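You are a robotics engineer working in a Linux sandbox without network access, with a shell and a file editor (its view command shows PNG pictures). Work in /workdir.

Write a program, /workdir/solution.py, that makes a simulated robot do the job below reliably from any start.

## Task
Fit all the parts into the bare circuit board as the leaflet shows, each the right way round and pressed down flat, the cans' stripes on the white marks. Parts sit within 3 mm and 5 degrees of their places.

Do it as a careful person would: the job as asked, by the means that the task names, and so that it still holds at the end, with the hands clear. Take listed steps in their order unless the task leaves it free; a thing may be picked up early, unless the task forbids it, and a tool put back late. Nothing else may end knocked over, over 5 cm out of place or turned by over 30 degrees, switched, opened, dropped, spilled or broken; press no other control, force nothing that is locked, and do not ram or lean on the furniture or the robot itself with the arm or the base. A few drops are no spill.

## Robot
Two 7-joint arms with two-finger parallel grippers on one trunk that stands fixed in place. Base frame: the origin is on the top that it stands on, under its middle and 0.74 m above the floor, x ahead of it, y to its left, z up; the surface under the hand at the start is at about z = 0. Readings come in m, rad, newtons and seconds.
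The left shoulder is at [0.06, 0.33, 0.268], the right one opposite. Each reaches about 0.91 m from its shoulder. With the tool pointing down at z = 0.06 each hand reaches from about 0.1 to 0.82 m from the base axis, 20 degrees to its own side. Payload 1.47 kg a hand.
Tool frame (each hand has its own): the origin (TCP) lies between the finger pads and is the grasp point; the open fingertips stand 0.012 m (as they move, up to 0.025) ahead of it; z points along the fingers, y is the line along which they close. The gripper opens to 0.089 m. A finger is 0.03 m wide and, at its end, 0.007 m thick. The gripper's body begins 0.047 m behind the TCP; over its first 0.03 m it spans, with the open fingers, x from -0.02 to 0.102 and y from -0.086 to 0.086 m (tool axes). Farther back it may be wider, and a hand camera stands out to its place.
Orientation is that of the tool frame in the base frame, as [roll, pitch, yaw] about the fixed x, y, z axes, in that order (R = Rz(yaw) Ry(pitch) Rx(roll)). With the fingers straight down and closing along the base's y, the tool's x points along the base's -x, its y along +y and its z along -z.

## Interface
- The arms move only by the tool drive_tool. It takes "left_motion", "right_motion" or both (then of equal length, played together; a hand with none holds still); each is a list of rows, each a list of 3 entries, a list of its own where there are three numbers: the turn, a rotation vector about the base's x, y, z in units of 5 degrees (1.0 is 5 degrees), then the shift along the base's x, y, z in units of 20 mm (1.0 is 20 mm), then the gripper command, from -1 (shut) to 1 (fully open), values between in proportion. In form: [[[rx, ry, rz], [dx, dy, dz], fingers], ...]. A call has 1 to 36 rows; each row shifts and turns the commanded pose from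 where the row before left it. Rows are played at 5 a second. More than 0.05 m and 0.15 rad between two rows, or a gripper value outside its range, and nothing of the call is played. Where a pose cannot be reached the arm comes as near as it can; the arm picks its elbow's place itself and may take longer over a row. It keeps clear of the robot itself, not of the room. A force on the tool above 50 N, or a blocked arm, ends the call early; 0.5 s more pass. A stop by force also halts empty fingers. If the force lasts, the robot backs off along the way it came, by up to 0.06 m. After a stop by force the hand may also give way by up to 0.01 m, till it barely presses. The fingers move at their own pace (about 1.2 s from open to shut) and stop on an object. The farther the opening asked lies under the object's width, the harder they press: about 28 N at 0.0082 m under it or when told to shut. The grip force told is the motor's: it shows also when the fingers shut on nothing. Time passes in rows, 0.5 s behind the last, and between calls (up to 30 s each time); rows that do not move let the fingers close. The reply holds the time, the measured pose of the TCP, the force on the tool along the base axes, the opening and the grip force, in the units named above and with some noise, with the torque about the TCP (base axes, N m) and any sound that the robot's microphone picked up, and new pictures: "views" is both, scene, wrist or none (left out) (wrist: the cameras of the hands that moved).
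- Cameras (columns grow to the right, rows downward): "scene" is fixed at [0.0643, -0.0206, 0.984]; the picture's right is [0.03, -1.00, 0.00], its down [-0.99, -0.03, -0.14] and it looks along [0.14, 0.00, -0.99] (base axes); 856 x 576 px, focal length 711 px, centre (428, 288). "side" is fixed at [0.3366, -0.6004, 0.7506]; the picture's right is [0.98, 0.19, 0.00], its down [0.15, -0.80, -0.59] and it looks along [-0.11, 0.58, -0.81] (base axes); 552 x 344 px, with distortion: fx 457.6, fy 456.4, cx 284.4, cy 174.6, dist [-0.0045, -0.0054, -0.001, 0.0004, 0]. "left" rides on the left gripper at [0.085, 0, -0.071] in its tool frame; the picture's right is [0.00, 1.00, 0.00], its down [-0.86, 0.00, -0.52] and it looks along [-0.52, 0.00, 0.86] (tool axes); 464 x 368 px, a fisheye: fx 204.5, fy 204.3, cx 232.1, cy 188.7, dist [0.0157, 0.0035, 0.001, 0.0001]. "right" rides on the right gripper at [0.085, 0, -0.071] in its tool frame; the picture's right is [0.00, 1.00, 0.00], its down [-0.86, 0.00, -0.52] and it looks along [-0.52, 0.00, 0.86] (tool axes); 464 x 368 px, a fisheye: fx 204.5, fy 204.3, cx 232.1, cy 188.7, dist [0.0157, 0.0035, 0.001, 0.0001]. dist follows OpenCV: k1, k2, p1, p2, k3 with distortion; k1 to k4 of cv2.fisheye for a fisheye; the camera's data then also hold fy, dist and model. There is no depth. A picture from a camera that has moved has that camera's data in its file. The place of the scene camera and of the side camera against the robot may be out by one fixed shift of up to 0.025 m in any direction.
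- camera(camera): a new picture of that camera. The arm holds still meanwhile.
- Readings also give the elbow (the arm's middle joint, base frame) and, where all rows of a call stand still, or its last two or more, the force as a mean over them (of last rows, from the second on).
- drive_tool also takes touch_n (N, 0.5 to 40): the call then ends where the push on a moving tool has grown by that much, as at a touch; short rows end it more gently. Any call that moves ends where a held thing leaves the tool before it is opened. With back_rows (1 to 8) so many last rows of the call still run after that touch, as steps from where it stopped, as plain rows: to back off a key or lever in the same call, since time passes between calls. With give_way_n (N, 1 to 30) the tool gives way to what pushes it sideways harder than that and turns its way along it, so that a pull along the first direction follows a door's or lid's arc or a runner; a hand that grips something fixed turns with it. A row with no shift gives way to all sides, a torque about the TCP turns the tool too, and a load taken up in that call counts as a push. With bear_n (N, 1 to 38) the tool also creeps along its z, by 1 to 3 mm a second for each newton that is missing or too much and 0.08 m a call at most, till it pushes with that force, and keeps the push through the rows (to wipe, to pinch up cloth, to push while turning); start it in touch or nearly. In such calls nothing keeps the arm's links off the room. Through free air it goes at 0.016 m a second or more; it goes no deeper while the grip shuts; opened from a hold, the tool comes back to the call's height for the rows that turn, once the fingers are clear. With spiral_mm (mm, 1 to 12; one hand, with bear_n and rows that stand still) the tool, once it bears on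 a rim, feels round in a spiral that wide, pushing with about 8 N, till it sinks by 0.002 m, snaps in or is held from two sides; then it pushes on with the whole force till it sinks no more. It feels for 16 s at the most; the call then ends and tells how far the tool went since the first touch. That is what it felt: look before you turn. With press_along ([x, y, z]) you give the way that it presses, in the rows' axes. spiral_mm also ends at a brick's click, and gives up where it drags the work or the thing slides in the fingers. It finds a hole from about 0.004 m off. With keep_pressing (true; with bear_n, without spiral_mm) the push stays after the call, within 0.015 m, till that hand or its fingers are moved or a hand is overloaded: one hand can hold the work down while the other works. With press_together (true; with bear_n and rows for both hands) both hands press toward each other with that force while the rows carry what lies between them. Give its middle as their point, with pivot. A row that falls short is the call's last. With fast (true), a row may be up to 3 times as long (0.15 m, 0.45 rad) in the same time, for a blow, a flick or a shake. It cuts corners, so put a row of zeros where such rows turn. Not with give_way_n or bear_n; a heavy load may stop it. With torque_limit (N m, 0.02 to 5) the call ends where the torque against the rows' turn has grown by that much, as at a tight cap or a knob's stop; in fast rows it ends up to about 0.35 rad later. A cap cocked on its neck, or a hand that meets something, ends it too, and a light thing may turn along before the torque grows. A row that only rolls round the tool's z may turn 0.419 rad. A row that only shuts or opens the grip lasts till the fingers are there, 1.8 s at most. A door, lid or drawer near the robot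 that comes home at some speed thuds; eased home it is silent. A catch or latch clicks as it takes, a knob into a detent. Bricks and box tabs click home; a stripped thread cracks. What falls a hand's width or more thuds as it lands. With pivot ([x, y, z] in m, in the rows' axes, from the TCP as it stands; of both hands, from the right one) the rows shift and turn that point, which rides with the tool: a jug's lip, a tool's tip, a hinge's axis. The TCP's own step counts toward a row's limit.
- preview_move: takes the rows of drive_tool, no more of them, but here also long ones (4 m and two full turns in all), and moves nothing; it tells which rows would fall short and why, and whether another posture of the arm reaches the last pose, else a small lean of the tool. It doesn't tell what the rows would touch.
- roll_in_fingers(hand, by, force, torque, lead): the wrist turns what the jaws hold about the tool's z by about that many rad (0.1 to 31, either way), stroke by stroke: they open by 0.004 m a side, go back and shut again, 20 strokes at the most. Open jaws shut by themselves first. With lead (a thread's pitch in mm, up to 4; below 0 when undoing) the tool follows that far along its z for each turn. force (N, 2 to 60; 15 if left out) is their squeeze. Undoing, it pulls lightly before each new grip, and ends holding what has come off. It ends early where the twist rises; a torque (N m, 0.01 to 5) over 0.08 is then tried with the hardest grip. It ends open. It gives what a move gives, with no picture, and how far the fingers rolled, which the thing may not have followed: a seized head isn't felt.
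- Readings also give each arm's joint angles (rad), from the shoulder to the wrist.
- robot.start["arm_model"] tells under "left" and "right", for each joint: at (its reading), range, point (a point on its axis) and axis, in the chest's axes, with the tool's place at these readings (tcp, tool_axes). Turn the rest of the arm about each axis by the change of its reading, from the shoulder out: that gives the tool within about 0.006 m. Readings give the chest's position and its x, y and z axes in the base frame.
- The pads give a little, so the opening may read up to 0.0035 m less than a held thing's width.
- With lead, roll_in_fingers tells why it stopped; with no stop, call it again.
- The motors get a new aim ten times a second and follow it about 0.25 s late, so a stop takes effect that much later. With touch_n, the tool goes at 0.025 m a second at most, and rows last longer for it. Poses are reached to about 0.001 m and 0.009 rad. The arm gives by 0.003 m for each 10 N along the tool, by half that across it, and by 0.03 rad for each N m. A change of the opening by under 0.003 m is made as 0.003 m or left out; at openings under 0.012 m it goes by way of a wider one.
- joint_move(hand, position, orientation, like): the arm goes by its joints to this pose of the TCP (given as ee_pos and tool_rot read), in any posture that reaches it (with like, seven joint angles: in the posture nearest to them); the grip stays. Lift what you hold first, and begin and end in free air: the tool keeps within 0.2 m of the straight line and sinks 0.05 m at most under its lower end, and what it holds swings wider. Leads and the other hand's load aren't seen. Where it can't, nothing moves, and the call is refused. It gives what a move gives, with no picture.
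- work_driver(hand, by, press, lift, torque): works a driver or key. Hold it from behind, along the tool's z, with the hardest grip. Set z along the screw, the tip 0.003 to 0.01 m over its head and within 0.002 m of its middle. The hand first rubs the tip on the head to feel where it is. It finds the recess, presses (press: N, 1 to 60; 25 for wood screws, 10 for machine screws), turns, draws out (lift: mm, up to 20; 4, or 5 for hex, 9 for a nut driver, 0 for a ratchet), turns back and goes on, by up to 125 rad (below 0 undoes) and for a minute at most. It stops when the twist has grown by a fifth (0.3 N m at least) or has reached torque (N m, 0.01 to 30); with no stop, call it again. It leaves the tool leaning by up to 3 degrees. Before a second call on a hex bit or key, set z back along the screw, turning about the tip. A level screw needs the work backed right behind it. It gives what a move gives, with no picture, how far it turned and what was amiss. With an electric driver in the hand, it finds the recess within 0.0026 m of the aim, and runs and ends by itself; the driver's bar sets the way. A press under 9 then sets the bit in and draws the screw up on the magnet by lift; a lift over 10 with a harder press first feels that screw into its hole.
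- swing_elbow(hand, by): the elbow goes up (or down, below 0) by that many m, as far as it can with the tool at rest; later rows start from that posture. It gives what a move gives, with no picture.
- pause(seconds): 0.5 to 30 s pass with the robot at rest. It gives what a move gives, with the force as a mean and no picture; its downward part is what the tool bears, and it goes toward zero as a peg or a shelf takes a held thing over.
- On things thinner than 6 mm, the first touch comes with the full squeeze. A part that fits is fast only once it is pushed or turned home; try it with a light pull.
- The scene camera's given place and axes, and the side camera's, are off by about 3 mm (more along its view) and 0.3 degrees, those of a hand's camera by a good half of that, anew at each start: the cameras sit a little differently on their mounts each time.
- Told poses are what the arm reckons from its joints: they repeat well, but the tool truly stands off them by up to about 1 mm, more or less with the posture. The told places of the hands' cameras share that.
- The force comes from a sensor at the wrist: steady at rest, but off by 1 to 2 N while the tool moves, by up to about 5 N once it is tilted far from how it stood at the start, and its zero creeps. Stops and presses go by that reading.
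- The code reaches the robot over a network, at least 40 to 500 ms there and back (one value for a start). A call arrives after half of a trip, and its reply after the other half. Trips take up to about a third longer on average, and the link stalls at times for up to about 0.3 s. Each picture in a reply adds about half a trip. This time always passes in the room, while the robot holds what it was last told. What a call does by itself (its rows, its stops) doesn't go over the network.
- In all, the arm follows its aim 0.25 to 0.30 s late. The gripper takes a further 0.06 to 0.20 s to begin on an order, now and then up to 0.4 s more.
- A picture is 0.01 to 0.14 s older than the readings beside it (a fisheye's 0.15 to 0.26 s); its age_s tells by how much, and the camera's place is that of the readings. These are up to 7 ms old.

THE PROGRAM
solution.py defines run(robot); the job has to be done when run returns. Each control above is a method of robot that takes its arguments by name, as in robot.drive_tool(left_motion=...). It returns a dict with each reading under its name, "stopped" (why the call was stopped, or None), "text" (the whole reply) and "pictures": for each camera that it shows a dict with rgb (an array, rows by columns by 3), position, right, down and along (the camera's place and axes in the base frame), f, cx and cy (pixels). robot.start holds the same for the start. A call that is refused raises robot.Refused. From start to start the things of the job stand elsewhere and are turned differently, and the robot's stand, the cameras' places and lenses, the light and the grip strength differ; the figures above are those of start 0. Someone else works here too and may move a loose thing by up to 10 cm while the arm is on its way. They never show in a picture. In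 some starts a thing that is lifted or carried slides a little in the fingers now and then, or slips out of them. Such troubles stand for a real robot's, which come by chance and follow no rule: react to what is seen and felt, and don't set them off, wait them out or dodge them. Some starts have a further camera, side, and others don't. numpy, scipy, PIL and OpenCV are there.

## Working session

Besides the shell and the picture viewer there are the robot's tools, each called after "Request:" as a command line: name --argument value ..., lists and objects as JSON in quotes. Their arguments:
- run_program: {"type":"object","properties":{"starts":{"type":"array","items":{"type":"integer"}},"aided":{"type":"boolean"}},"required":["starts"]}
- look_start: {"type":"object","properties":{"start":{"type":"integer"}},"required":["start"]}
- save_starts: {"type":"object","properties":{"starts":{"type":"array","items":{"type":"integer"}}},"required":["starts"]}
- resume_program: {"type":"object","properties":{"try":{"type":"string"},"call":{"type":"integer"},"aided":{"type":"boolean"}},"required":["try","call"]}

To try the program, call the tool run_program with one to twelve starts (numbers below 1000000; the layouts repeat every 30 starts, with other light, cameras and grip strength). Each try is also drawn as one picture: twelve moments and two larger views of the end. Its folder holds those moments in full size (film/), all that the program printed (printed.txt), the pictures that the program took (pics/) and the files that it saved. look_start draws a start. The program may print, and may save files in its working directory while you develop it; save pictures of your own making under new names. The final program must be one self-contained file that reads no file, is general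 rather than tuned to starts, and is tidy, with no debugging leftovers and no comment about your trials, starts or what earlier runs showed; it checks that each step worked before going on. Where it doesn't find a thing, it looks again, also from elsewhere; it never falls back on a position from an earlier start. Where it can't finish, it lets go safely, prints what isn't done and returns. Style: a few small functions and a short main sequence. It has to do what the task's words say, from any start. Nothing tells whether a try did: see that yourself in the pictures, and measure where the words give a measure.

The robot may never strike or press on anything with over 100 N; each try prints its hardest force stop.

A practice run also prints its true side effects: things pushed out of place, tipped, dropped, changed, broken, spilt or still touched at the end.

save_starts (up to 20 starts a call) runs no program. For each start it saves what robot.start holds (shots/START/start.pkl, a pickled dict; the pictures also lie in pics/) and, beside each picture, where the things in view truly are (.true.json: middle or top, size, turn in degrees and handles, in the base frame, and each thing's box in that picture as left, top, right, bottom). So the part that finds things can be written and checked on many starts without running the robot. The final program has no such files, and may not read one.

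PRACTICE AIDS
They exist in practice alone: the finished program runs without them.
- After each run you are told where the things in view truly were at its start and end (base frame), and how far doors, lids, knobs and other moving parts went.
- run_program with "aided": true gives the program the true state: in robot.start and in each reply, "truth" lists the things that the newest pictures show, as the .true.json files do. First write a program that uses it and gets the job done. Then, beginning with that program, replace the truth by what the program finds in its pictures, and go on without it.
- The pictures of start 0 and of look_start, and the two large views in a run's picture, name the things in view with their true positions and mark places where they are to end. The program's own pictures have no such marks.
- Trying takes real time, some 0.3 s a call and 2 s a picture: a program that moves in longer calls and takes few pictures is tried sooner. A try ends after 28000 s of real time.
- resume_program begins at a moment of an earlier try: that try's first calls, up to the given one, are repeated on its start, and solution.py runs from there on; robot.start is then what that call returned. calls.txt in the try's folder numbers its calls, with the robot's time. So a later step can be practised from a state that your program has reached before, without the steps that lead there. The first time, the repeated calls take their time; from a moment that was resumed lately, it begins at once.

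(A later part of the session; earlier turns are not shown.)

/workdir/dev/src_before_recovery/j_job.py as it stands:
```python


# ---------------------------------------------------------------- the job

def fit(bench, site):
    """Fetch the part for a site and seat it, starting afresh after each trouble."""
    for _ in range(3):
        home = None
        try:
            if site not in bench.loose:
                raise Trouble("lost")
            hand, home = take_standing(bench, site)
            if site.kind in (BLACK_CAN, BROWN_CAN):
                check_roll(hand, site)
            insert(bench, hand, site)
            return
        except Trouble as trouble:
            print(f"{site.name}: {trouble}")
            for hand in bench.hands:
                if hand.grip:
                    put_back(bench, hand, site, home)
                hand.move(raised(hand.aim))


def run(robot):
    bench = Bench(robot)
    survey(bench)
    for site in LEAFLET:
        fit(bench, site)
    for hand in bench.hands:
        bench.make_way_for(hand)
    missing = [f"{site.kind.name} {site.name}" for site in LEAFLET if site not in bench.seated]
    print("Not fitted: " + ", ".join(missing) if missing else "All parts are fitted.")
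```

```bash
cd /workdir; cat src/i_fallen.py src/j_job.py
```

```text
# ---------------------------------------------------------------- a part that has fallen

MEETING = np.array([0.28, 0, 0.17])  # where one hand gives a part to the other
FINGER_EDGE = 15 * MM
Sighting = namedtuple("Sighting", "hand frame clearness")
FAR_LOOKOUTS = [(0.30, 0.04, 0), (0.20, 0.04, 90), (0.16, 0.10, 90), (0.36, 0.46, 50), (0.24, 0.53, 90)]


def ring_of_looks(bench, hand, spot):
    """Poses of a hand, clear of all things, from which its camera sees a spot from all sides."""
    places = [np.array([spot[0] - back, spot[1], max(0.09, spot[2] + 0.05)]) for back in (0, 0.03, 0.06, 0.09)]
    tools, obstacles = [], bench.obstacles(hand)
    for heading in np.linspace(*EASY, 6):
        tools += [tool for tool in (hand.headed(place, heading) for place in places)
                  if clearance(tool, WIDEST, obstacles, 0) > 0][:1]
    return tools


def inspect(bench, kind, spot):
    """Look at a spot from all sides for a part that lies there, and is neither afloat nor sunk into something."""
    rings = {hand: ring_of_looks(bench, hand, spot) for hand in bench.hands}
    for hand in sorted(rings, key=lambda hand: sum(map(hand.strain, rings[hand]))):
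        bench.make_way_for(hand)
        hand.asked, views = WIDEST, []
        for tool in filter(hand.can_reach, rings[hand]):
            with contextlib.suppress(Astray):
                hand.travel(tool)
                views.append(hand.look().without(bench.known(hand)))
        if len(views) > 2:
            frame, clearness = confirm_lying(kind, spot, views, bench.ground(hand))
            points, materials, _ = kind.looks
            gap = gaps(carried(frame, points[materials >= 0][::20]), bench.obstacles(hand)).min()
            return Sighting(hand, frame, clearness if -PIN < gap < 1.5 * PIN else 0)
    return Sighting(None, None, 0)


def ever_wider_views(bench):
    """Views in which a part may show: around where a hand was last, and then of the whole bench."""
    hand = min(bench.hands, key=lambda hand: np.linalg.norm(hand.tool[:3, 3] - HUB))
    x, y = np.clip(hand.tool[:2, 3], [0.22, -0.3], [0.3, 0.3])
    yield look_round(bench, hand, [(x, y * hand.side, yaw) for yaw in (0, 90, 180)])
    yield [view for hand in bench.hands for view in look_round(bench, hand, LOOKOUTS + FAR_LOOKOUTS)]


def sightings(bench, kind):
    """What shows at the likeliest spots for a part, one after the other."""
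    any_hand, tried = bench.hands[0], [] if bench.left_at is None else [bench.left_at]
    for spot in tried:
        yield inspect(bench, kind, spot)
    for views in ever_wider_views(bench):
        views = [view.without(bench.known(any_hand)) for view in views]
        spots = [spot for spot in find_lying(kind, views, bench.ground(any_hand), any_hand.board)
                 if all(np.linalg.norm((spot - old)[:2]) > 15 * MM for old in tried)]
        for spot in spots[:3]:
            tried.append(spot)
            yield inspect(bench, kind, spot)


def search(bench, kind):
    """Find a part wherever it lies; on a ground of its own colour it shows faintly, which has to do if nothing
    better turns up. The hand that saw it and the part's pose are returned."""
    best = Sighting(None, None, 0.2)
    for sighting in sightings(bench, kind):
        best = max(best, sighting, key=lambda sighting: sighting.clearness)
        if best.clearness > 0.45:
            break
    if best.frame is None:
        raise Trouble("the part was not found")
    bench.left_at = carried(best.frame, kind.middle)
    bench.clear_to = max(bench.clear_to, carried(best.frame, kind.hull.corners)[:, 0].max() + 5 * MM)
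    return best.hand, best.frame


def closing_axes(kind, frame):
    """The directions in a part's frame along which the fingers can close on its sides."""
    level = np.cross(frame[2, :3], Z)
    axes = [unit(level)] if kind.rolls and np.linalg.norm(level) > 0.3 else [X, Y]
    return axes + [-axis for axis in axes]


def deep_grips(kind, place, across, ahead):
    """Grips in line with a place on a part that close across and point ahead, with costs; the deeper the better."""
    depths, axes = (kind.hull.corners - place) @ ahead, np.column_stack([np.cross(across, ahead), across, ahead])
    for cost, share in ((0, 0.85), (0.15, 0.65), (0.4 + kind.rolls, 0.45)):
        yield cost, grip_at(kind, place + (depths.min() + min(share * np.ptp(depths), 0.035 * share)) * ahead, axes)


def top_grips(kind, frame):
    """Grips with which a part can be inserted."""
    return [(10 * abs(shift) + cost, grip_at(kind, tip * Z + shift * np.cross(across, -Z),
                                             np.column_stack([np.cross(across, -Z), across, -Z])))
            for across in closing_axes(kind, frame) for shift in np.array([0, -5, 5, -10, 10]) * MM
            for cost, tip in ((0, kind.tip), (0.1, max(kind.tip, 0.5 * kind.size[2])))]


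def side_grips(kind, frame):
    """Grips that leave the upper half of a part free for the other hand."""
    grips = []
    for across in closing_axes(kind, frame):
        widths = np.abs((kind.hull.corners - kind.middle) @ across)
        waist = kind.hull.corners[widths > widths.max() - 0.6 * MM, 2].min()
        share = np.clip(waist + 6 * MM * (waist > 0.3 * kind.size[2]), 0.45 * kind.size[2], 0.65 * kind.size[2])
        place = np.r_[kind.middle[:2], share - FINGER_EDGE]
        grips += [(0.3 + cost, grip) for cost, grip in deep_grips(kind, place, across, np.cross(-Z, across))]
    return grips


def any_grips(kind, frame):
    """Grips that only serve to lift a part out of where it lies: on its sides, or, as in a gap on the bench,
    square to the robot however the part is turned. A leaning grip helps to lay an upright part on its side."""
    grips, down = [], -frame[2, :3]
    own = [(0.3 * abs(axis[2]), axis, lean) for axis in closing_axes(kind, frame) + [Z, -Z] for lean in (0, -25, 25)]
    square = [(0.8, side * axis, 0) for axis in frame[:2, :3] for side in (1, -1)]
    for (extra, across, lean), shift in itertools.product(own + square, np.arange(-12, 13, 3) * MM):
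        if abs(across @ down) < 0.8:
            ahead = turn(across, lean) @ unit(down - (down @ across) * across)
            grips += [(1 + extra + cost + 20 * abs(shift) + abs(lean) / 250 + 2 * max(abs(ahead[2]) - 0.9, 0), grip)
                      for cost, grip in deep_grips(kind, kind.middle + shift * np.cross(across, ahead), across, ahead)]
    return grips


def lay_down(bench, hand):
    """Lay the held part on its side, in the most open place on the mats or, unless it is green, the board."""
    bench.make_way_for(hand)
    (kind, held, width), obstacles = hand.grip, bench.obstacles(hand)
    spots = np.vstack([carried(frame, level_grid(0, 60 * MM, 30 * MM)).reshape(-1, 3) for _, frame in bench.mats]
                      + [carried(hand.board, np.outer([-0.04, 0, 0.04], X))] * ("green" not in kind.materials))
    crowding = np.maximum(0.07 - gaps(spots + 10 * MM * Z, [*bench.parts(hand), bench.leaflet(hand)]), 0)
    corners = np.vstack([carried(held, solid.corners) for solid in kind.whole]
                        + [solid.corners for solid in fingers(width)])
    options = []
    for number in np.argsort(crowding + 0.05 * np.linalg.norm(spots - HUB, axis=1))[:10]:
        for yaw, pitch in itertools.product(range(0, 360, 90), (0, 20, 40, 60)):
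            axes = pointing_down(HUB, yaw, pitch)[:3, :3]
            foot = np.r_[(axes @ carried(held, kind.middle))[:2], (corners @ axes[2]).min()]
            tool = pose(spots[number] - foot, axes)
            cost = 20 * crowding[number] + abs(tool[2, :3] @ held[:3, 2]) + pitch / 300 + hand.strain(tool)
            cost += tightness(clearance(pose(3 * MM * Z) @ tool, width, obstacles))
            options.append(Option(cost, hand, hand.grip, [tool]))
    tool = choose(bench, options).tools[0]
    hand.travel(pose(0.02 * Z) @ tool)
    hand.drive([pose(-2 * MM * Z) @ tool], pace=2.5 * MM, touch_n=5)
    bench.left_at = carried(tool @ held, kind.middle)
    let_go(hand)


def hand_over(bench, giver, site):
    """Show a part that is held by its sides to the other hand, which takes it by its top and is returned."""
    kind, taker = site.kind, bench.other(giver)
    giver.travel(pose(MEETING, turn(X, -45 * giver.side)) @ pointing_down([0, 0, 0], 270 * giver.side))
    frame = giver.tool @ giver.grip.held
    tip = max(kind.tip, carried(inverse(giver.grip.held), -FINGER_EDGE * X)[2] + 1.5 * MM)
    over = pose(carried(frame, (kind.high[2] + 0.03) * Z), turn(X, -45 * taker.side))
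    try:
        taker.asked, views = WIDEST, []
        taker.travel(backed(over @ pose(axes=DOWN), 0.12))
        for yaw in range(0, 360, 90):
            taker.roll_to(over @ pointing_down([0, 0, 0], yaw * taker.side))
            views.append(taker.look())
        frame = confirm_held(kind, frame, giver.tool[:3, 2], views)
        places = [lambda hand: frame, lambda hand: hand.board @ seat(site)]
        _, _, grip, tools = min(grip_options(bench, [taker], upright_grips(kind, tip), places), key=lambda way: way.cost)
        taker.roll_to(backed(tools[0], kind.high[2] - tip + 20 * MM))
        taker.open(grip.width + 2 * STROKE)
        taker.close_on(frame, grip)
        giver.open(min(giver.opening + 3 * STROKE, WIDEST))
    finally:
        for hand in (taker, giver):
            hand.drive([backed(hand.aim, 0.03)], pace=10 * MM)
        for hand in (taker, giver):
            hand.drive([backed(hand.aim, 0.12)])
    giver.park()
    return taker


def take_lying(bench, site, seer, seen):
    """Pick up a part that lies anyhow; the hand that then holds it by its top is returned."""
    kind = site.kind
    places = [lambda hand: hand.board @ inverse(seer.board) @ seen, lambda hand: hand.board @ seat(site)]
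    from_top = grip_options(bench, bench.hands, top_grips(kind, seen), places)
    from_side = grip_options(bench, bench.hands, side_grips(kind, seen), places[:1])
    anyhow = grip_options(bench, bench.hands, any_grips(kind, seen), places[:1])
    best = choose(bench, from_top + from_side + anyhow)
    pick_up(bench, best.hand, places[0](best.hand), best.grip)
    bench.left_at = None
    if any(best is option for option in anyhow):
        raise Trouble("the part has to be laid in the open first")
    return best.hand if any(best is option for option in from_top) else hand_over(bench, best.hand, site)


# ---------------------------------------------------------------- the job

def free_hands(bench):
    """Draw both hands back, and lay down a part that one of them still holds."""
    for hand in bench.hands:
        if not hand.grip and hand.tool[2, 3] < HUB[2] - 0.01:
            hand.drive([raised(hand.aim)])
    for hand in bench.hands:
        if hand.grip:
            lay_down(bench, hand)


def clear_away(bench):
    """Let go safely of what is still held, and park both hands."""
    for hand in sorted(bench.hands, key=lambda hand: bool(hand.grip)):
        if hand.grip:
            hand.drive([pose(-hand.aim[2, 3] * Z) @ hand.aim], pace=3 * MM, touch_n=5)
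            let_go(hand)
        hand.park()


def fit(bench, site):
    """Fetch a site's part from its mat, or from wherever it has got to, and seat it."""
    if site in bench.loose:
        insert(bench, take_standing(bench, site), site, fallen=False)
    else:
        hand, frame = search(bench, site.kind)
        place = hand.board @ seat(site)
        in_place = np.linalg.norm((frame - place)[:3, 3]) < 3 * MM and degrees_between(frame, place) < 8
        if not (in_place and push_home(hand, site)):
            insert(bench, take_lying(bench, site, hand, frame), site, fallen=True)
    bench.seated.append(site)


def persist(bench, title, tries, step, *arguments):
    """Do a step, afresh after each trouble, and tell whether it was done."""
    for attempt in range(tries):
        try:
            free_hands(bench)
            if attempt % 3 == 2:
                clear_away(bench)
            step(bench, *arguments)
            return True
        except (Trouble, ValueError, bench.hands[0].robot.Refused) as trouble:
            print(f"{title}: {trouble}")
    return False


def run(robot):
    bench = Bench(robot)
    if persist(bench, "survey", 3, survey):
        for site in LEAFLET:
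            bench.left_at = None
            persist(bench, f"{site.kind.name} {site.name}", 15, fit, site)
    persist(bench, "clearing away", 2, clear_away)
    missing = [f"{site.kind.name} {site.name}" for site in LEAFLET if site not in bench.seated]
    print("Not fitted: " + ", ".join(missing) if missing else "All parts are fitted.")
```

```bash
cd /workdir; ls dev runs; cat dev/z0.py dev/zdrop.py dev/plan.py dev/tr.sh dev/sub.py; cat dev/zres.py
```

```text
dev:
acc.py
bd.py
cal.pkl
cal1.py
cal2.py
crops.py
cst.py
e1.py
e10.py
e11.py
e12.py
e13.py
e2.py
e3.py
e4.py
e5.py
e6.py
e7.py
e8.py
e9.py
fk.py
geo.py
lib0.py
lib1.py
lying.pkl
model0.py
nominal.py
p28.py
plan.py
pst.py
s28.py
show.sh
src_before_recovery
src_ctx3
src_ctx4
src_ctx5
stock.py
sub.py
t.py
tr.sh
v1.py
v10.py
v11.py
v12.py
v13.py
v14.py
v15.py
v16.py
v17.py
v18.py
v19.py
v2.py
v20.py
v21.py
v22.py
v23.py
v24.py
v25.py
v26.py
v27.py
v28.py
v3.py
v4.py
v5.py
v6.py
v7.py
v8.py
v9.py
why.py
z0.py
z1.py
z2.py
z4.py
zdrop.py
zres.py

runs:
002_start1
004_start0
005_start0
006_start0
007_start0
008_start0
009_start0
010_start0
011_start0
012_start0
013_start0
013_start1
013_start2
013_start3
014_start4
014_start5
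014_start6
014_start7
014_start8
014_start9
015_start0
015_start10
015_start11
015_start12
015_start13
015_start14
015_start15
015_start16
015_start17
015_start18
015_start19
015_start30
016_start4
017_start5
017_start6
017_start9
018_start1
018_start2
019_start1
019_start2
019_start3
019_start7
020_start1
020_start2
020_start7
021_start7
022_start7
023_start2
024_start1
025_start1
026_start3
027_start1
028_start4
028_start5
028_start6
028_start8
029_start6
030_start6
031_start11
031_start14
031_start7
031_start9
032_start0
032_start14
032_start20
032_start21
033_start4
033_start5
033_start6
033_start8
034_start5
035_start4
035_start5
035_start6
035_start8
035_start9


# ================= dev tracing
import pickle,sys,time,traceback
np.set_printoptions(precision=1,suppress=True,linewidth=200)
LOG=[];OUT=open('trace.txt','w');STATE=dict(t=0,truth=[],site=None);SHORT=[]
def P(*a): print('[%4.0f]'%STATE['t'],*a,file=OUT,flush=True)
def desc(F,ref=None):
    ref=pose(axes=turn(Z,-90)) if ref is None else ref
    return '%s%s'%((F[:3,3]-ref[:3,3])*1000,np.degrees(turn_between(ref,F)))
def wrap(name,after=None,before=None,owner=None):
    f=getattr(owner,name) if owner else globals()[name]
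    def w(*a,**k):
        if before: before(*a,**k)
        r=f(*a,**k)
        if after: after(r,*a,**k)
        return r
    if owner: setattr(owner,name,w)
    else: globals()[name]=w
class Spy:
    def __init__(s,robot): s.r=robot;s.start=robot.start;s.Refused=robot.Refused;s.n=0
    def __getattr__(s,name):
        f=getattr(s.r,name)
        def call(**k):
            s.n+=1
            try: r=f(**k)
            except s.Refused as e: P('REFUSED',name,e);raise
            STATE['t']=r.get('time',STATE['t']);STATE['reply']=r
            if r.get('truth'): STATE['truth']=r['truth']
            if r.get('stopped'): P('STOPPED',s.n,r['stopped'][:150])
            for l in r['text'].split('\n'):
                if l.startswith('heard') and 'snap' not in l: P(l[:100])
            if name=='preview_move' and 'every row is in reach' not in r['text']: P('PREVIEW',r['text'][:300].replace('\n',' '))
            return r
        return call
def _look(view,hand):
    c=sys._getframe(2).f_code.co_name;c=sys._getframe(3).f_code.co_name if c=='<listcomp>' else c;r=STATE['reply']
    LOG.append(dict(tag=(STATE['site'],c),arm=hand.name,pictures=r['pictures'],truth=r.get('truth'),tool=view.tool,opening=hand.opening,mount=hand.mount,board=hand.board,grip=hand.grip and tuple(hand.grip)[1:],time=STATE['t'],n=hand.robot.n,
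        loose={s.name:f for s,f in STATE['bench'].loose.items()},seated=[s.name for s in STATE['bench'].seated],mats=[(s.corners.max(0)[:2]*2,f) for s,f in STATE['bench'].mats]))
wrap('look',_look,owner=Hand)
wrap('__init__',lambda r,b,robot:STATE.update(bench=b),owner=Bench)
wrap('calibrate',lambda r,h:P('cal',h.name,desc(h.board),h.mount[:3,3]*1000))
def _fit(b,title,*a): STATE['site']=title.split()[-1];STATE['tries']=0;STATE['notes']=[];P('=====',title,'call',b.hands[0].robot.n)
def _fitted(r,b,title,*a):
    if STATE['tries']>1 or STATE['notes'] or not r: SHORT.append('%s:%d%s'%(STATE['site'],STATE['tries'],','.join(STATE['notes'])))
wrap('persist',_fitted,_fit)
wrap('choose',lambda r,b,o:P('choose',r.hand.name,[(round(float(x.cost),2),x.hand.name[0],round(x.hand.heading(x.tools[0])),round(x.grip.width*1000))+(('*',) if x is r else ()) for x in sorted(o,key=lambda o:o[0])[:3]],round(r.cost,2)))
def near_truth(p,d=0.02): return [(t['name'][:12],t['yaw'],t.get('tilt'),np.round(np.array(t['centre'])*1000).tolist()) for t in STATE['truth'] if np.linalg.norm(np.array(t['centre'])-p)<d]
wrap('confirm_standing',lambda r,k,seen,v,b:P('confirm',desc(seen),'->',r is not None and desc(r)))
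wrap('close_on',lambda r,h,f,g,**k:P('closed %.1f %.1f'%(g.width*1000,h.opening*1000),(h.grip.held-g.held)[:3,3]*1000,h.force,k.get('flat') and 'flat' or ''),lambda h,f,g,**k:STATE.update(path=[]),owner=Hand)
wrap('open',lambda r,h,w:w==0 and sys._getframe(2).f_code.co_name=='close_on' and STATE.update(shut=[(p*1000,f) for p,f in STATE['path'][-2:]]+[round(h.opening*1000,1)]),owner=Hand)
wrap('roll_of_can',lambda r,k,f,v:P('roll',desc(r,f),near_truth(r[:3,3],.025)))
wrap('find_lying',lambda r,k,v,g,l:P('spots',[np.round(s*1000).tolist() for s in r]))
wrap('confirm_lying',lambda r,k,s,v,g:P('lying',len(v),'%.2f'%r[1],(carried(r[0],k.middle)*1000,'z',r[0][:3,2]*100,'x',r[0][:3,0]*100),near_truth(s,.03)))
wrap('confirm_held',lambda r,k,f,a,v:P('held',desc(inverse(f)@r,pose()),near_truth(r[:3,3],.03)))
wrap('lay_down',lambda r,b,h:P('laid',h.tool[:3,3]*1000))
def _caught(r,h,un): P('  caught' if r else '  free',((STATE['path'][0][0]-STATE['p0'])@h.tool[:3,:3])*1000,(STATE['path'][0][1]-un)@h.tool[:3,:3])
wrap('caught',_caught,lambda h,un:STATE.update(path=[],p0=h.tool[:3,3]))
def _press(r,h,goal,un,hard,deep):
    STATE['tries']+=hard<10;T=h.board@seat([s for s in LEAFLET if s.name==STATE['site']][0])
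    if h.grip: at=desc(h.tool@h.grip.held,T)
    else: at='top';STATE['notes'].append('top')
    P(' press',hard,'SNAP'*h.snapped,at,' '.join('%.1f/%.0f'%((p-goal[:3,3])[2]*1000,f[2]-un[2]) for p,f in STATE['path']))
wrap('press',_press,lambda *a,**k:STATE.update(path=[]))
wrap('read',lambda r,h,reply:STATE.setdefault('path',[]).append((h.tool[:3,3],h.force)),owner=Hand)
wrap('drive',None,lambda h,g,*a,**k:STATE.update(goal=g[-1]),owner=Hand)
wrap('swing_to',lambda r,h,t,j:j is not PARKED and (P('swung',h.name,h.joints),STATE.get('notes',[]).append('swing')),owner=Hand)
def _trouble(s,*a):
    Exception.__init__(s,*a);P('TROUBLE',*a,STATE.get('shut') if 'close on' in a[0] else '',[(desc(h.tool,STATE['goal']),STATE['goal'][:3,3]*1000,round(h.heading(STATE['goal'])),h.joints,[l for l in STATE['reply']['text'].split('\n') if not l.startswith(('left_','right_','chest','time'))]) for h in STATE['bench'].hands if 'sent' in a[0] and h.name in a[0]],[f.name for f in traceback.extract_stack()[-8:-1] if f.name not in('w','run','<module>','_run_code')])
Trouble.__init__=_trouble
_run=run
def run(robot):
    spy=Spy(robot);t0=time.process_time()
    try: _run(spy)
    finally:
        b=STATE['bench'];last={}
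        for r in LOG:
            for t in r['truth'] or []:
                for n in r['seated']:
                    s=[s for s in LEAFLET if s.name==n][0];p=carried(r['board']@seat(s),s.kind.middle)
                    if np.linalg.norm(p-t['centre'])<.009: last[n]=t.get('tilt')
        print('tilts',{k:v for k,v in last.items() if v and v>1})
        pickle.dump(LOG,open('log.pkl','wb'));print(' '.join(SHORT),'cpu %.0f'%(time.process_time()-t0))
# dev only: let chosen parts go in mid-carry
_travel=Hand.travel;DONE=set();RNG=None
def _drop_travel(self,goal):
    global RNG
    if RNG is None: RNG=np.random.default_rng(SEED+int(abs(self.robot.start['left_ee_pos'][0])*1e4))
    if self.grip and STATE['site'] in DROP and STATE['site'] not in DONE:
        DONE.add(STATE['site']);rows=self.rows(self.route(goal)[:-1],40*MM,8);k=int(RNG.integers(min(3,len(rows)-2),len(rows)-1))
        rows=[[a,b,c if i<k else (self.opening+.008)/WIDEST*2-1] for i,(a,b,c) in enumerate(rows)][:k+3]
        for i in range(0,len(rows),36): self.read(self.robot.drive_tool(**{self.name+'_motion':rows[i:i+36]}))
        self.aim=self.tool;self.grip=None;P('DROPPED at',self.tool[:3,3]*1000);STATE['notes'].append('drop')
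        raise Trouble('forced drop')
    return _travel(self,goal)
Hand.travel=_drop_travel
def _look_only(b,s):
    if s in b.loose: insert(b,take_standing(b,s),s,False)
    h,f=search(b,s.kind);b.loose[s]=f
def _run(robot):
    global DROP
    DROP=PLAN[round(robot.start['left_ee_pos'][0]*1e4)].split()
    b=Bench(robot);persist(b,'survey',1,survey)
    for s in LEAFLET:
        b.left_at=None
        if s.name in DROP or ALL: persist(b,s.name,TRIES,_look_only if LOOK else fit,s)
    if ALL: persist(b,'clear',2,clear_away)
import pickle,sys
# usage: plan.py "SEED=1;..." start:names ...
plan={round(pickle.load(open('/workdir/shots/%d/start.pkl'%(int(a.split(':')[0])%30),'rb'))['left_ee_pos'][0]*1e4):a.split(':')[1] for a in sys.argv[2:]}
open('/tmp/cfg.py','w').write(sys.argv[1]+'\nPLAN=%r\n'%plan)
#!/bin/sh
# brief trace
grep -v -e ' press ' -e '  caught' -e '  free' -e PREVIEW -e 'cal ' -e 'forced drop' "$@" | cut -c1-420 | sed "s/array//g; s/  */ /g; s/'_drop_travel', //g; s/'persist', //g; s/'_run', //g"
def sub(p,*pairs):
    p='/workdir/src/'+p.replace('src/','') if not p.startswith('/') else p;s=open(p).read()
    for a,b in pairs:
        assert s.count(a)==1,(p,a,s.count(a));s=s.replace(a,b)
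    open(p,'w').write(s)
def between(p,a,b,new):
    p='/workdir/src/'+p.replace('src/','');s=open(p).read();i=s.index(a);j=s.index(b,i) if b else len(s)
    open(p,'w').write(s[:i]+new+s[j:])
# dev only: resume from a logged moment (TRY, CALL, NAMES)
def resumed(robot):
    L=[r for r in pickle.load(open('/workdir/runs/%s/log.pkl'%TRY,'rb')) if r['n']<=CALL and r['board'] is not None]
    rec={a:[r for r in L if r['arm']==a][-1] for a in('left','right')};last=L[-1];S={s.name:s for s in LEAFLET}
    robot.start=dict(robot.start,pictures={a:rec[a]['pictures'][a] for a in rec});b=Bench(robot)
    for h in b.hands: h.board,h.mount=rec[h.name]['board'],rec[h.name]['mount']
    b.mats=[(box(None,*(s/MM+GROW),(-14,0)),f) for s,f in last['mats']];b.loose={S[k]:f for k,f in last['loose'].items()};b.seated=[S[k] for k in last['seated']]
    return b,S
def _run(robot):
    b,S=resumed(robot)
    for n in NAMES.split():
        b.left_at=globals().pop('AT',None);b.left_at=b.left_at and np.array(b.left_at)*MM
        persist(b,n,TRIES,fit,S[n])
```

```bash
cd /workdir; cp -r src dev/src_ctx6; grep -n -A60 '===== F1' runs/035_start*/trace.txt | grep -v PREVIEW | cut -c1-330 | head -70; for d in runs/035_start*; do cat $d/printed.txt | tail -3; done
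```

```text
runs/035_start8/trace.txt:4:[ 127] ===== F1 call 78
runs/035_start8/trace.txt-5-[ 151] choose right [(0.01, 'r', 70, 19, '*'), (0.04, 'r', 70, 19), (0.06, 'r', 250, 19)] 0.01
runs/035_start8/trace.txt-6-[ 159] confirm [260.8 225.1  14.2][ 0.   0.  -0.1] -> [260.6 224.8  14.7][-0.  0. -0.]
runs/035_start8/trace.txt-7-[ 170] closed 19.0 19.1 [-0.4  0.   0.1] [0.  0.8 0.5] 
runs/035_start8/trace.txt-8-[ 174] DROPPED at [278.9  53.4 130.5]
runs/035_start8/trace.txt-9-[ 174] TROUBLE forced drop  [] ['persist', 'fit', 'insert', 'catches', 'approach', '_drop_travel']
runs/035_start8/trace.txt-10-[ 192] spots [[235.0, 115.0, 0.0]]
runs/035_start8/trace.txt-11-[ 235] lying 6 0.93 (array([235. , 114.9,   2.8]), 'z', array([ 77.9, -62.5,   5. ]), 'x', array([62.6, 78. ,  0. ])) [('orange blade', 51.0, 87, [232.0, 117.0, 2.0])]
runs/035_start8/trace.txt-12-[ 235] choose right [(1.89, 'r', 159, 25, '*'), (1.94, 'l', 141, 25), (1.95, 'r', 158, 25)] 1.89
runs/035_start8/trace.txt-13-[ 281] STOPPED 135 stopped in row 10 (right hand): the force on the tool changed by as much as was asked; the commanded pose now lies on the row's line, as far along as 
runs/035_start8/trace.txt-14-[ 282] closed 24.9 25.0 [-0.3  0.  -0.3] [1.1 0.1 3. ] flat
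runs/035_start8/trace.txt-15-[ 284] TROUBLE the part has to be laid in the open first  [] ['_run', 'persist', 'fit', 'take_lying']
runs/035_start8/trace.txt-16-[ 284] choose right [(0.05, 'r', 61, 25, '*'), (0.05, 'r', 242, 25), (0.05, 'r', 151, 25)] 0.05
runs/035_start8/trace.txt-17-[ 296] STOPPED 140 stopped in row 9 (right hand): the force on the tool changed by as much as was asked; the commanded pose now lies on the row's line, as far along as t
runs/035_start8/trace.txt-18-[ 300] laid [248.5   9.7 129.8]
runs/035_start8/trace.txt-19-[ 345] lying 6 1.04 (array([243.2,   9.9,  22.8]), 'z', array([58.5, 80.9,  5. ]), 'x', array([-81. ,  58.6,  -0. ])) [('orange blade', 144.0, 87, [241.0, 7.0, 22.0])]
runs/035_start8/trace.txt-20-[ 388] choose left [(0.69, 'l', 117, 19, '*'), (0.74, 'l', 117, 19), (0.83, 'r', 8, 19)] 0.69
runs/035_start8/trace.txt-21-[ 401] STOPPED 179 stopped in row 9 (left hand): the force on the tool changed by as much as was asked; the commanded pose now lies on the row's line, as far along as th
runs/035_start8/trace.txt-22-[ 403] closed 19.0 18.3 [0.  0.  0.5] [ 0.3 -0.6  0.4] flat
runs/035_start8/trace.txt-23-[ 438] held [-0.2  0.4  0.2][-0.7 -0.1  0.9] [('orange blade', 0.0, 45, [280.0, -25.0, 161.0])]
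runs/035_start8/trace.txt-24-[ 452] closed 19.0 19.1 [-0.1  0.  -0.1] [ 0.2 -0.7  0. ] 
runs/035_start8/trace.txt-25-[ 487]  press 6  [0.1 0.5 5.2][ 0.2 -0.   0.2] 11.1/0 8.7/0 7.2/2 5.7/5 5.2/8
runs/035_start8/trace.txt-26-[ 490]   caught [ 0.1  1.2 -0.2] [-1.5 -6.5 -2.3]
runs/035_start8/trace.txt-27-[ 495]  press 21  [0.4 0.3 2.8][ 0.2 -0.1  0.1] 5.2/10 4.6/14 4.4/17 3.2/18 2.8/22
runs/035_start8/trace.txt-28-[ 501]  press 39  [ 0.6  0.1 -4.7][ 0.1 -0.1 -0.1] 1.8/23 0.6/24 -1.5/24 -2.9/24 -4.7/25
runs/035_start8/trace.txt-29-[ 503]   caught [ 0.8 -0.2  0.1] [ -3.   -4.4 -13.3]
runs/035_start8/trace.txt-30-[ 523]  press 39 SNAP top 8.9/0 7.3/-0 4.5/-0 2.2/-0 0.5/1 0.2/7 0.1/10 -0.0/13 -0.1/16 -1.2/19
runs/035_start8/trace.txt-31-[ 524] ===== C3 call 248
runs/035_start8/trace.txt-32-[ 524] choose right [(0.05, 'r', 67, 16, '*'), (0.08, 'r', 67, 16), (0.11, 'r', 67, 16)] 0.05
runs/035_start8/trace.txt-33-[ 538] confirm [322.1 286.9  14.2][ 0.   0.  -0.1] -> [322.5 287.   14.7][-0.  0. -0.]
runs/035_start8/trace.txt-34-[ 549] closed 16.0 16.0 [ 0.7  0.  -0.6] [ 0.  -0.9  0. ] 
runs/035_start8/trace.txt-35-[ 553] DROPPED at [250.2  59.  130. ]
runs/035_start8/trace.txt-36-[ 553] TROUBLE forced drop  [] ['persist', 'fit', 'insert', 'likely_turns', 'check_roll', '_drop_travel']
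runs/035_start8/trace.txt-37-[ 571] spots []
runs/035_start8/trace.txt-38-[ 680] spots [[278.0, 113.0, 14.0]]
runs/035_start8/trace.txt-39-[ 726] lying 6 1.21 (array([277.4, 113.5,  12.7]), 'z', array([   0.,    0., -100.]), 'x', array([-14.1,  99. ,   0. ])) [('black can ca', 96.0, 180, [278.0, 113.0, 16.0])]
runs/035_start8/trace.txt-40-[ 726] choose right [(1.26, 'r', 146, 16, '*'), (1.27, 'l', 143, 16), (1.33, 'r', 145, 16)] 1.26
runs/035_start8/trace.txt-41-[ 774] closed 16.2 16.0 [-0.3  0.   0.2] [ 0.7 -0.5 -0.2] 
runs/035_start8/trace.txt-42-[ 775] TROUBLE the part has to be laid in the open first  [] ['_run', 'persist', 'fit', 'take_lying']
runs/035_start8/trace.txt-45-[ 775] choose right [(0.7, 'r', 240, 16), (0.85, 'r', 330, 16), (0.85, 'r', 326, 16, '*')] 0.85
runs/035_start8/trace.txt-46-[ 798] laid [245.4  95.  131.5]
runs/035_start8/trace.txt-47-[ 850] lying 6 1.64 (array([243.2, -62.4,  27.4]), 'z', array([ -5.6, -99.8,  -1.3]), 'x', array([-26.7,   0.3,  96.4])) [('black can ca', 177.0, 90, [243.0, -60.0, 28.0])]
runs/035_start8/trace.txt-48-[ 850] choose right [(0.32, 'r', 150, 16, '*'), (0.45, 'r', 150, 16), (0.48, 'l', 331, 16)] 0.32
runs/035_start8/trace.txt-49-[ 895] closed 16.2 15.6 [ 0.1  0.  -0.1] [ 0.5 -0.8 -0.3] 
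runs/035_start8/trace.txt-50-[ 929] held [ 0.7 -0.3  0.3][ 0.6 -0.1 -2.5] [('black can ca', -69.0, 45, [280.0, 22.0, 166.0])]
runs/035_start8/trace.txt-51-[ 946] closed 16.0 16.0 [ 0.2  0.  -0.5] [0.8 0.  0.6] 
runs/035_start8/trace.txt-52-[ 976] roll [0.3 0.2 0.6][0.  0.  5.7] [('black can ca', -88.0, 0, [238.0, 22.0, 60.0])]
runs/035_start8/trace.txt-53-[ 987]  press 6  [ 0.  -0.3  5.1][-0.2  0.2  0.3] 11.2/0 9.0/0 7.2/2 5.9/5 5.1/8
runs/035_start8/trace.txt-54-[ 989]   caught [-0.1  0.9 -0.4] [ 2.2 -6.7 -1.1]
runs/035_start8/trace.txt-55-[ 991]  press 15  [ 0.4 -0.5  5.1][-0.1 -0.2  0.1] 5.2/10 5.1/15
runs/035_start8/trace.txt-56-[ 998]  press 6  [ 0.  -0.1  5.1][-0.3  0.1 -0.1] 8.9/0 7.2/0 6.7/4 5.1/7
runs/035_start8/trace.txt-57-[1001]   caught [-0.4  0.8 -0.9] [ 0.2 -6.7 -0.3]
runs/035_start8/trace.txt-58-[1006]  press 17 SNAP [ 0.6 -0.1 -0.3][-0.1 -0.2  0. ] 5.0/9 5.1/15 2.5/12 -0.3/12
runs/035_start8/trace.txt-59-[1006]  press 39 SNAP [ 0.6 -0.1 -0.3][-0.1 -0.2  0. ] 
runs/035_start8/trace.txt-60-[1011] ===== T1 call 480
runs/035_start8/trace.txt-61-[1011] choose left [(0.0, 'l', 33, 42, '*'), (0.01, 'r', 62, 42), (0.03, 'l', 33, 42)] 0.0
runs/035_start8/trace.txt-62-[1018] confirm [322.5 160.2  14.2][ 0.   0.  -0.1] -> [322.2 160.   14.2][ 0.  -0.  -0.1]
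runs/035_start8/trace.txt-63-[1031] closed 42.0 42.1 [ 0.2  0.  -0.2] [0.8 0.4 0.3] 
runs/035_start8/trace.txt-64-[1035] DROPPED at [260.7   4.1 129.8]
Q2: the part was not found
tilts {'BZ': 3}
BZ:1drop F2:1drop Q2:0drop cpu 1948
L1: the part has to be laid in the open first
tilts {}
J1:1drop U1:1drop L1:1drop cpu 689
C4: forced drop
tilts {}
C2:1drop Q1:1drop C4:1drop cpu 304
T1: the part has to be laid in the open first
tilts {'F1': 6, 'C3': 2}
F1:1drop,top C3:2drop T1:1drop cpu 415
U1: the part has to be laid in the open first
tilts {'C6': 2}
K1:1drop C6:1drop U1:0drop cpu 521
```

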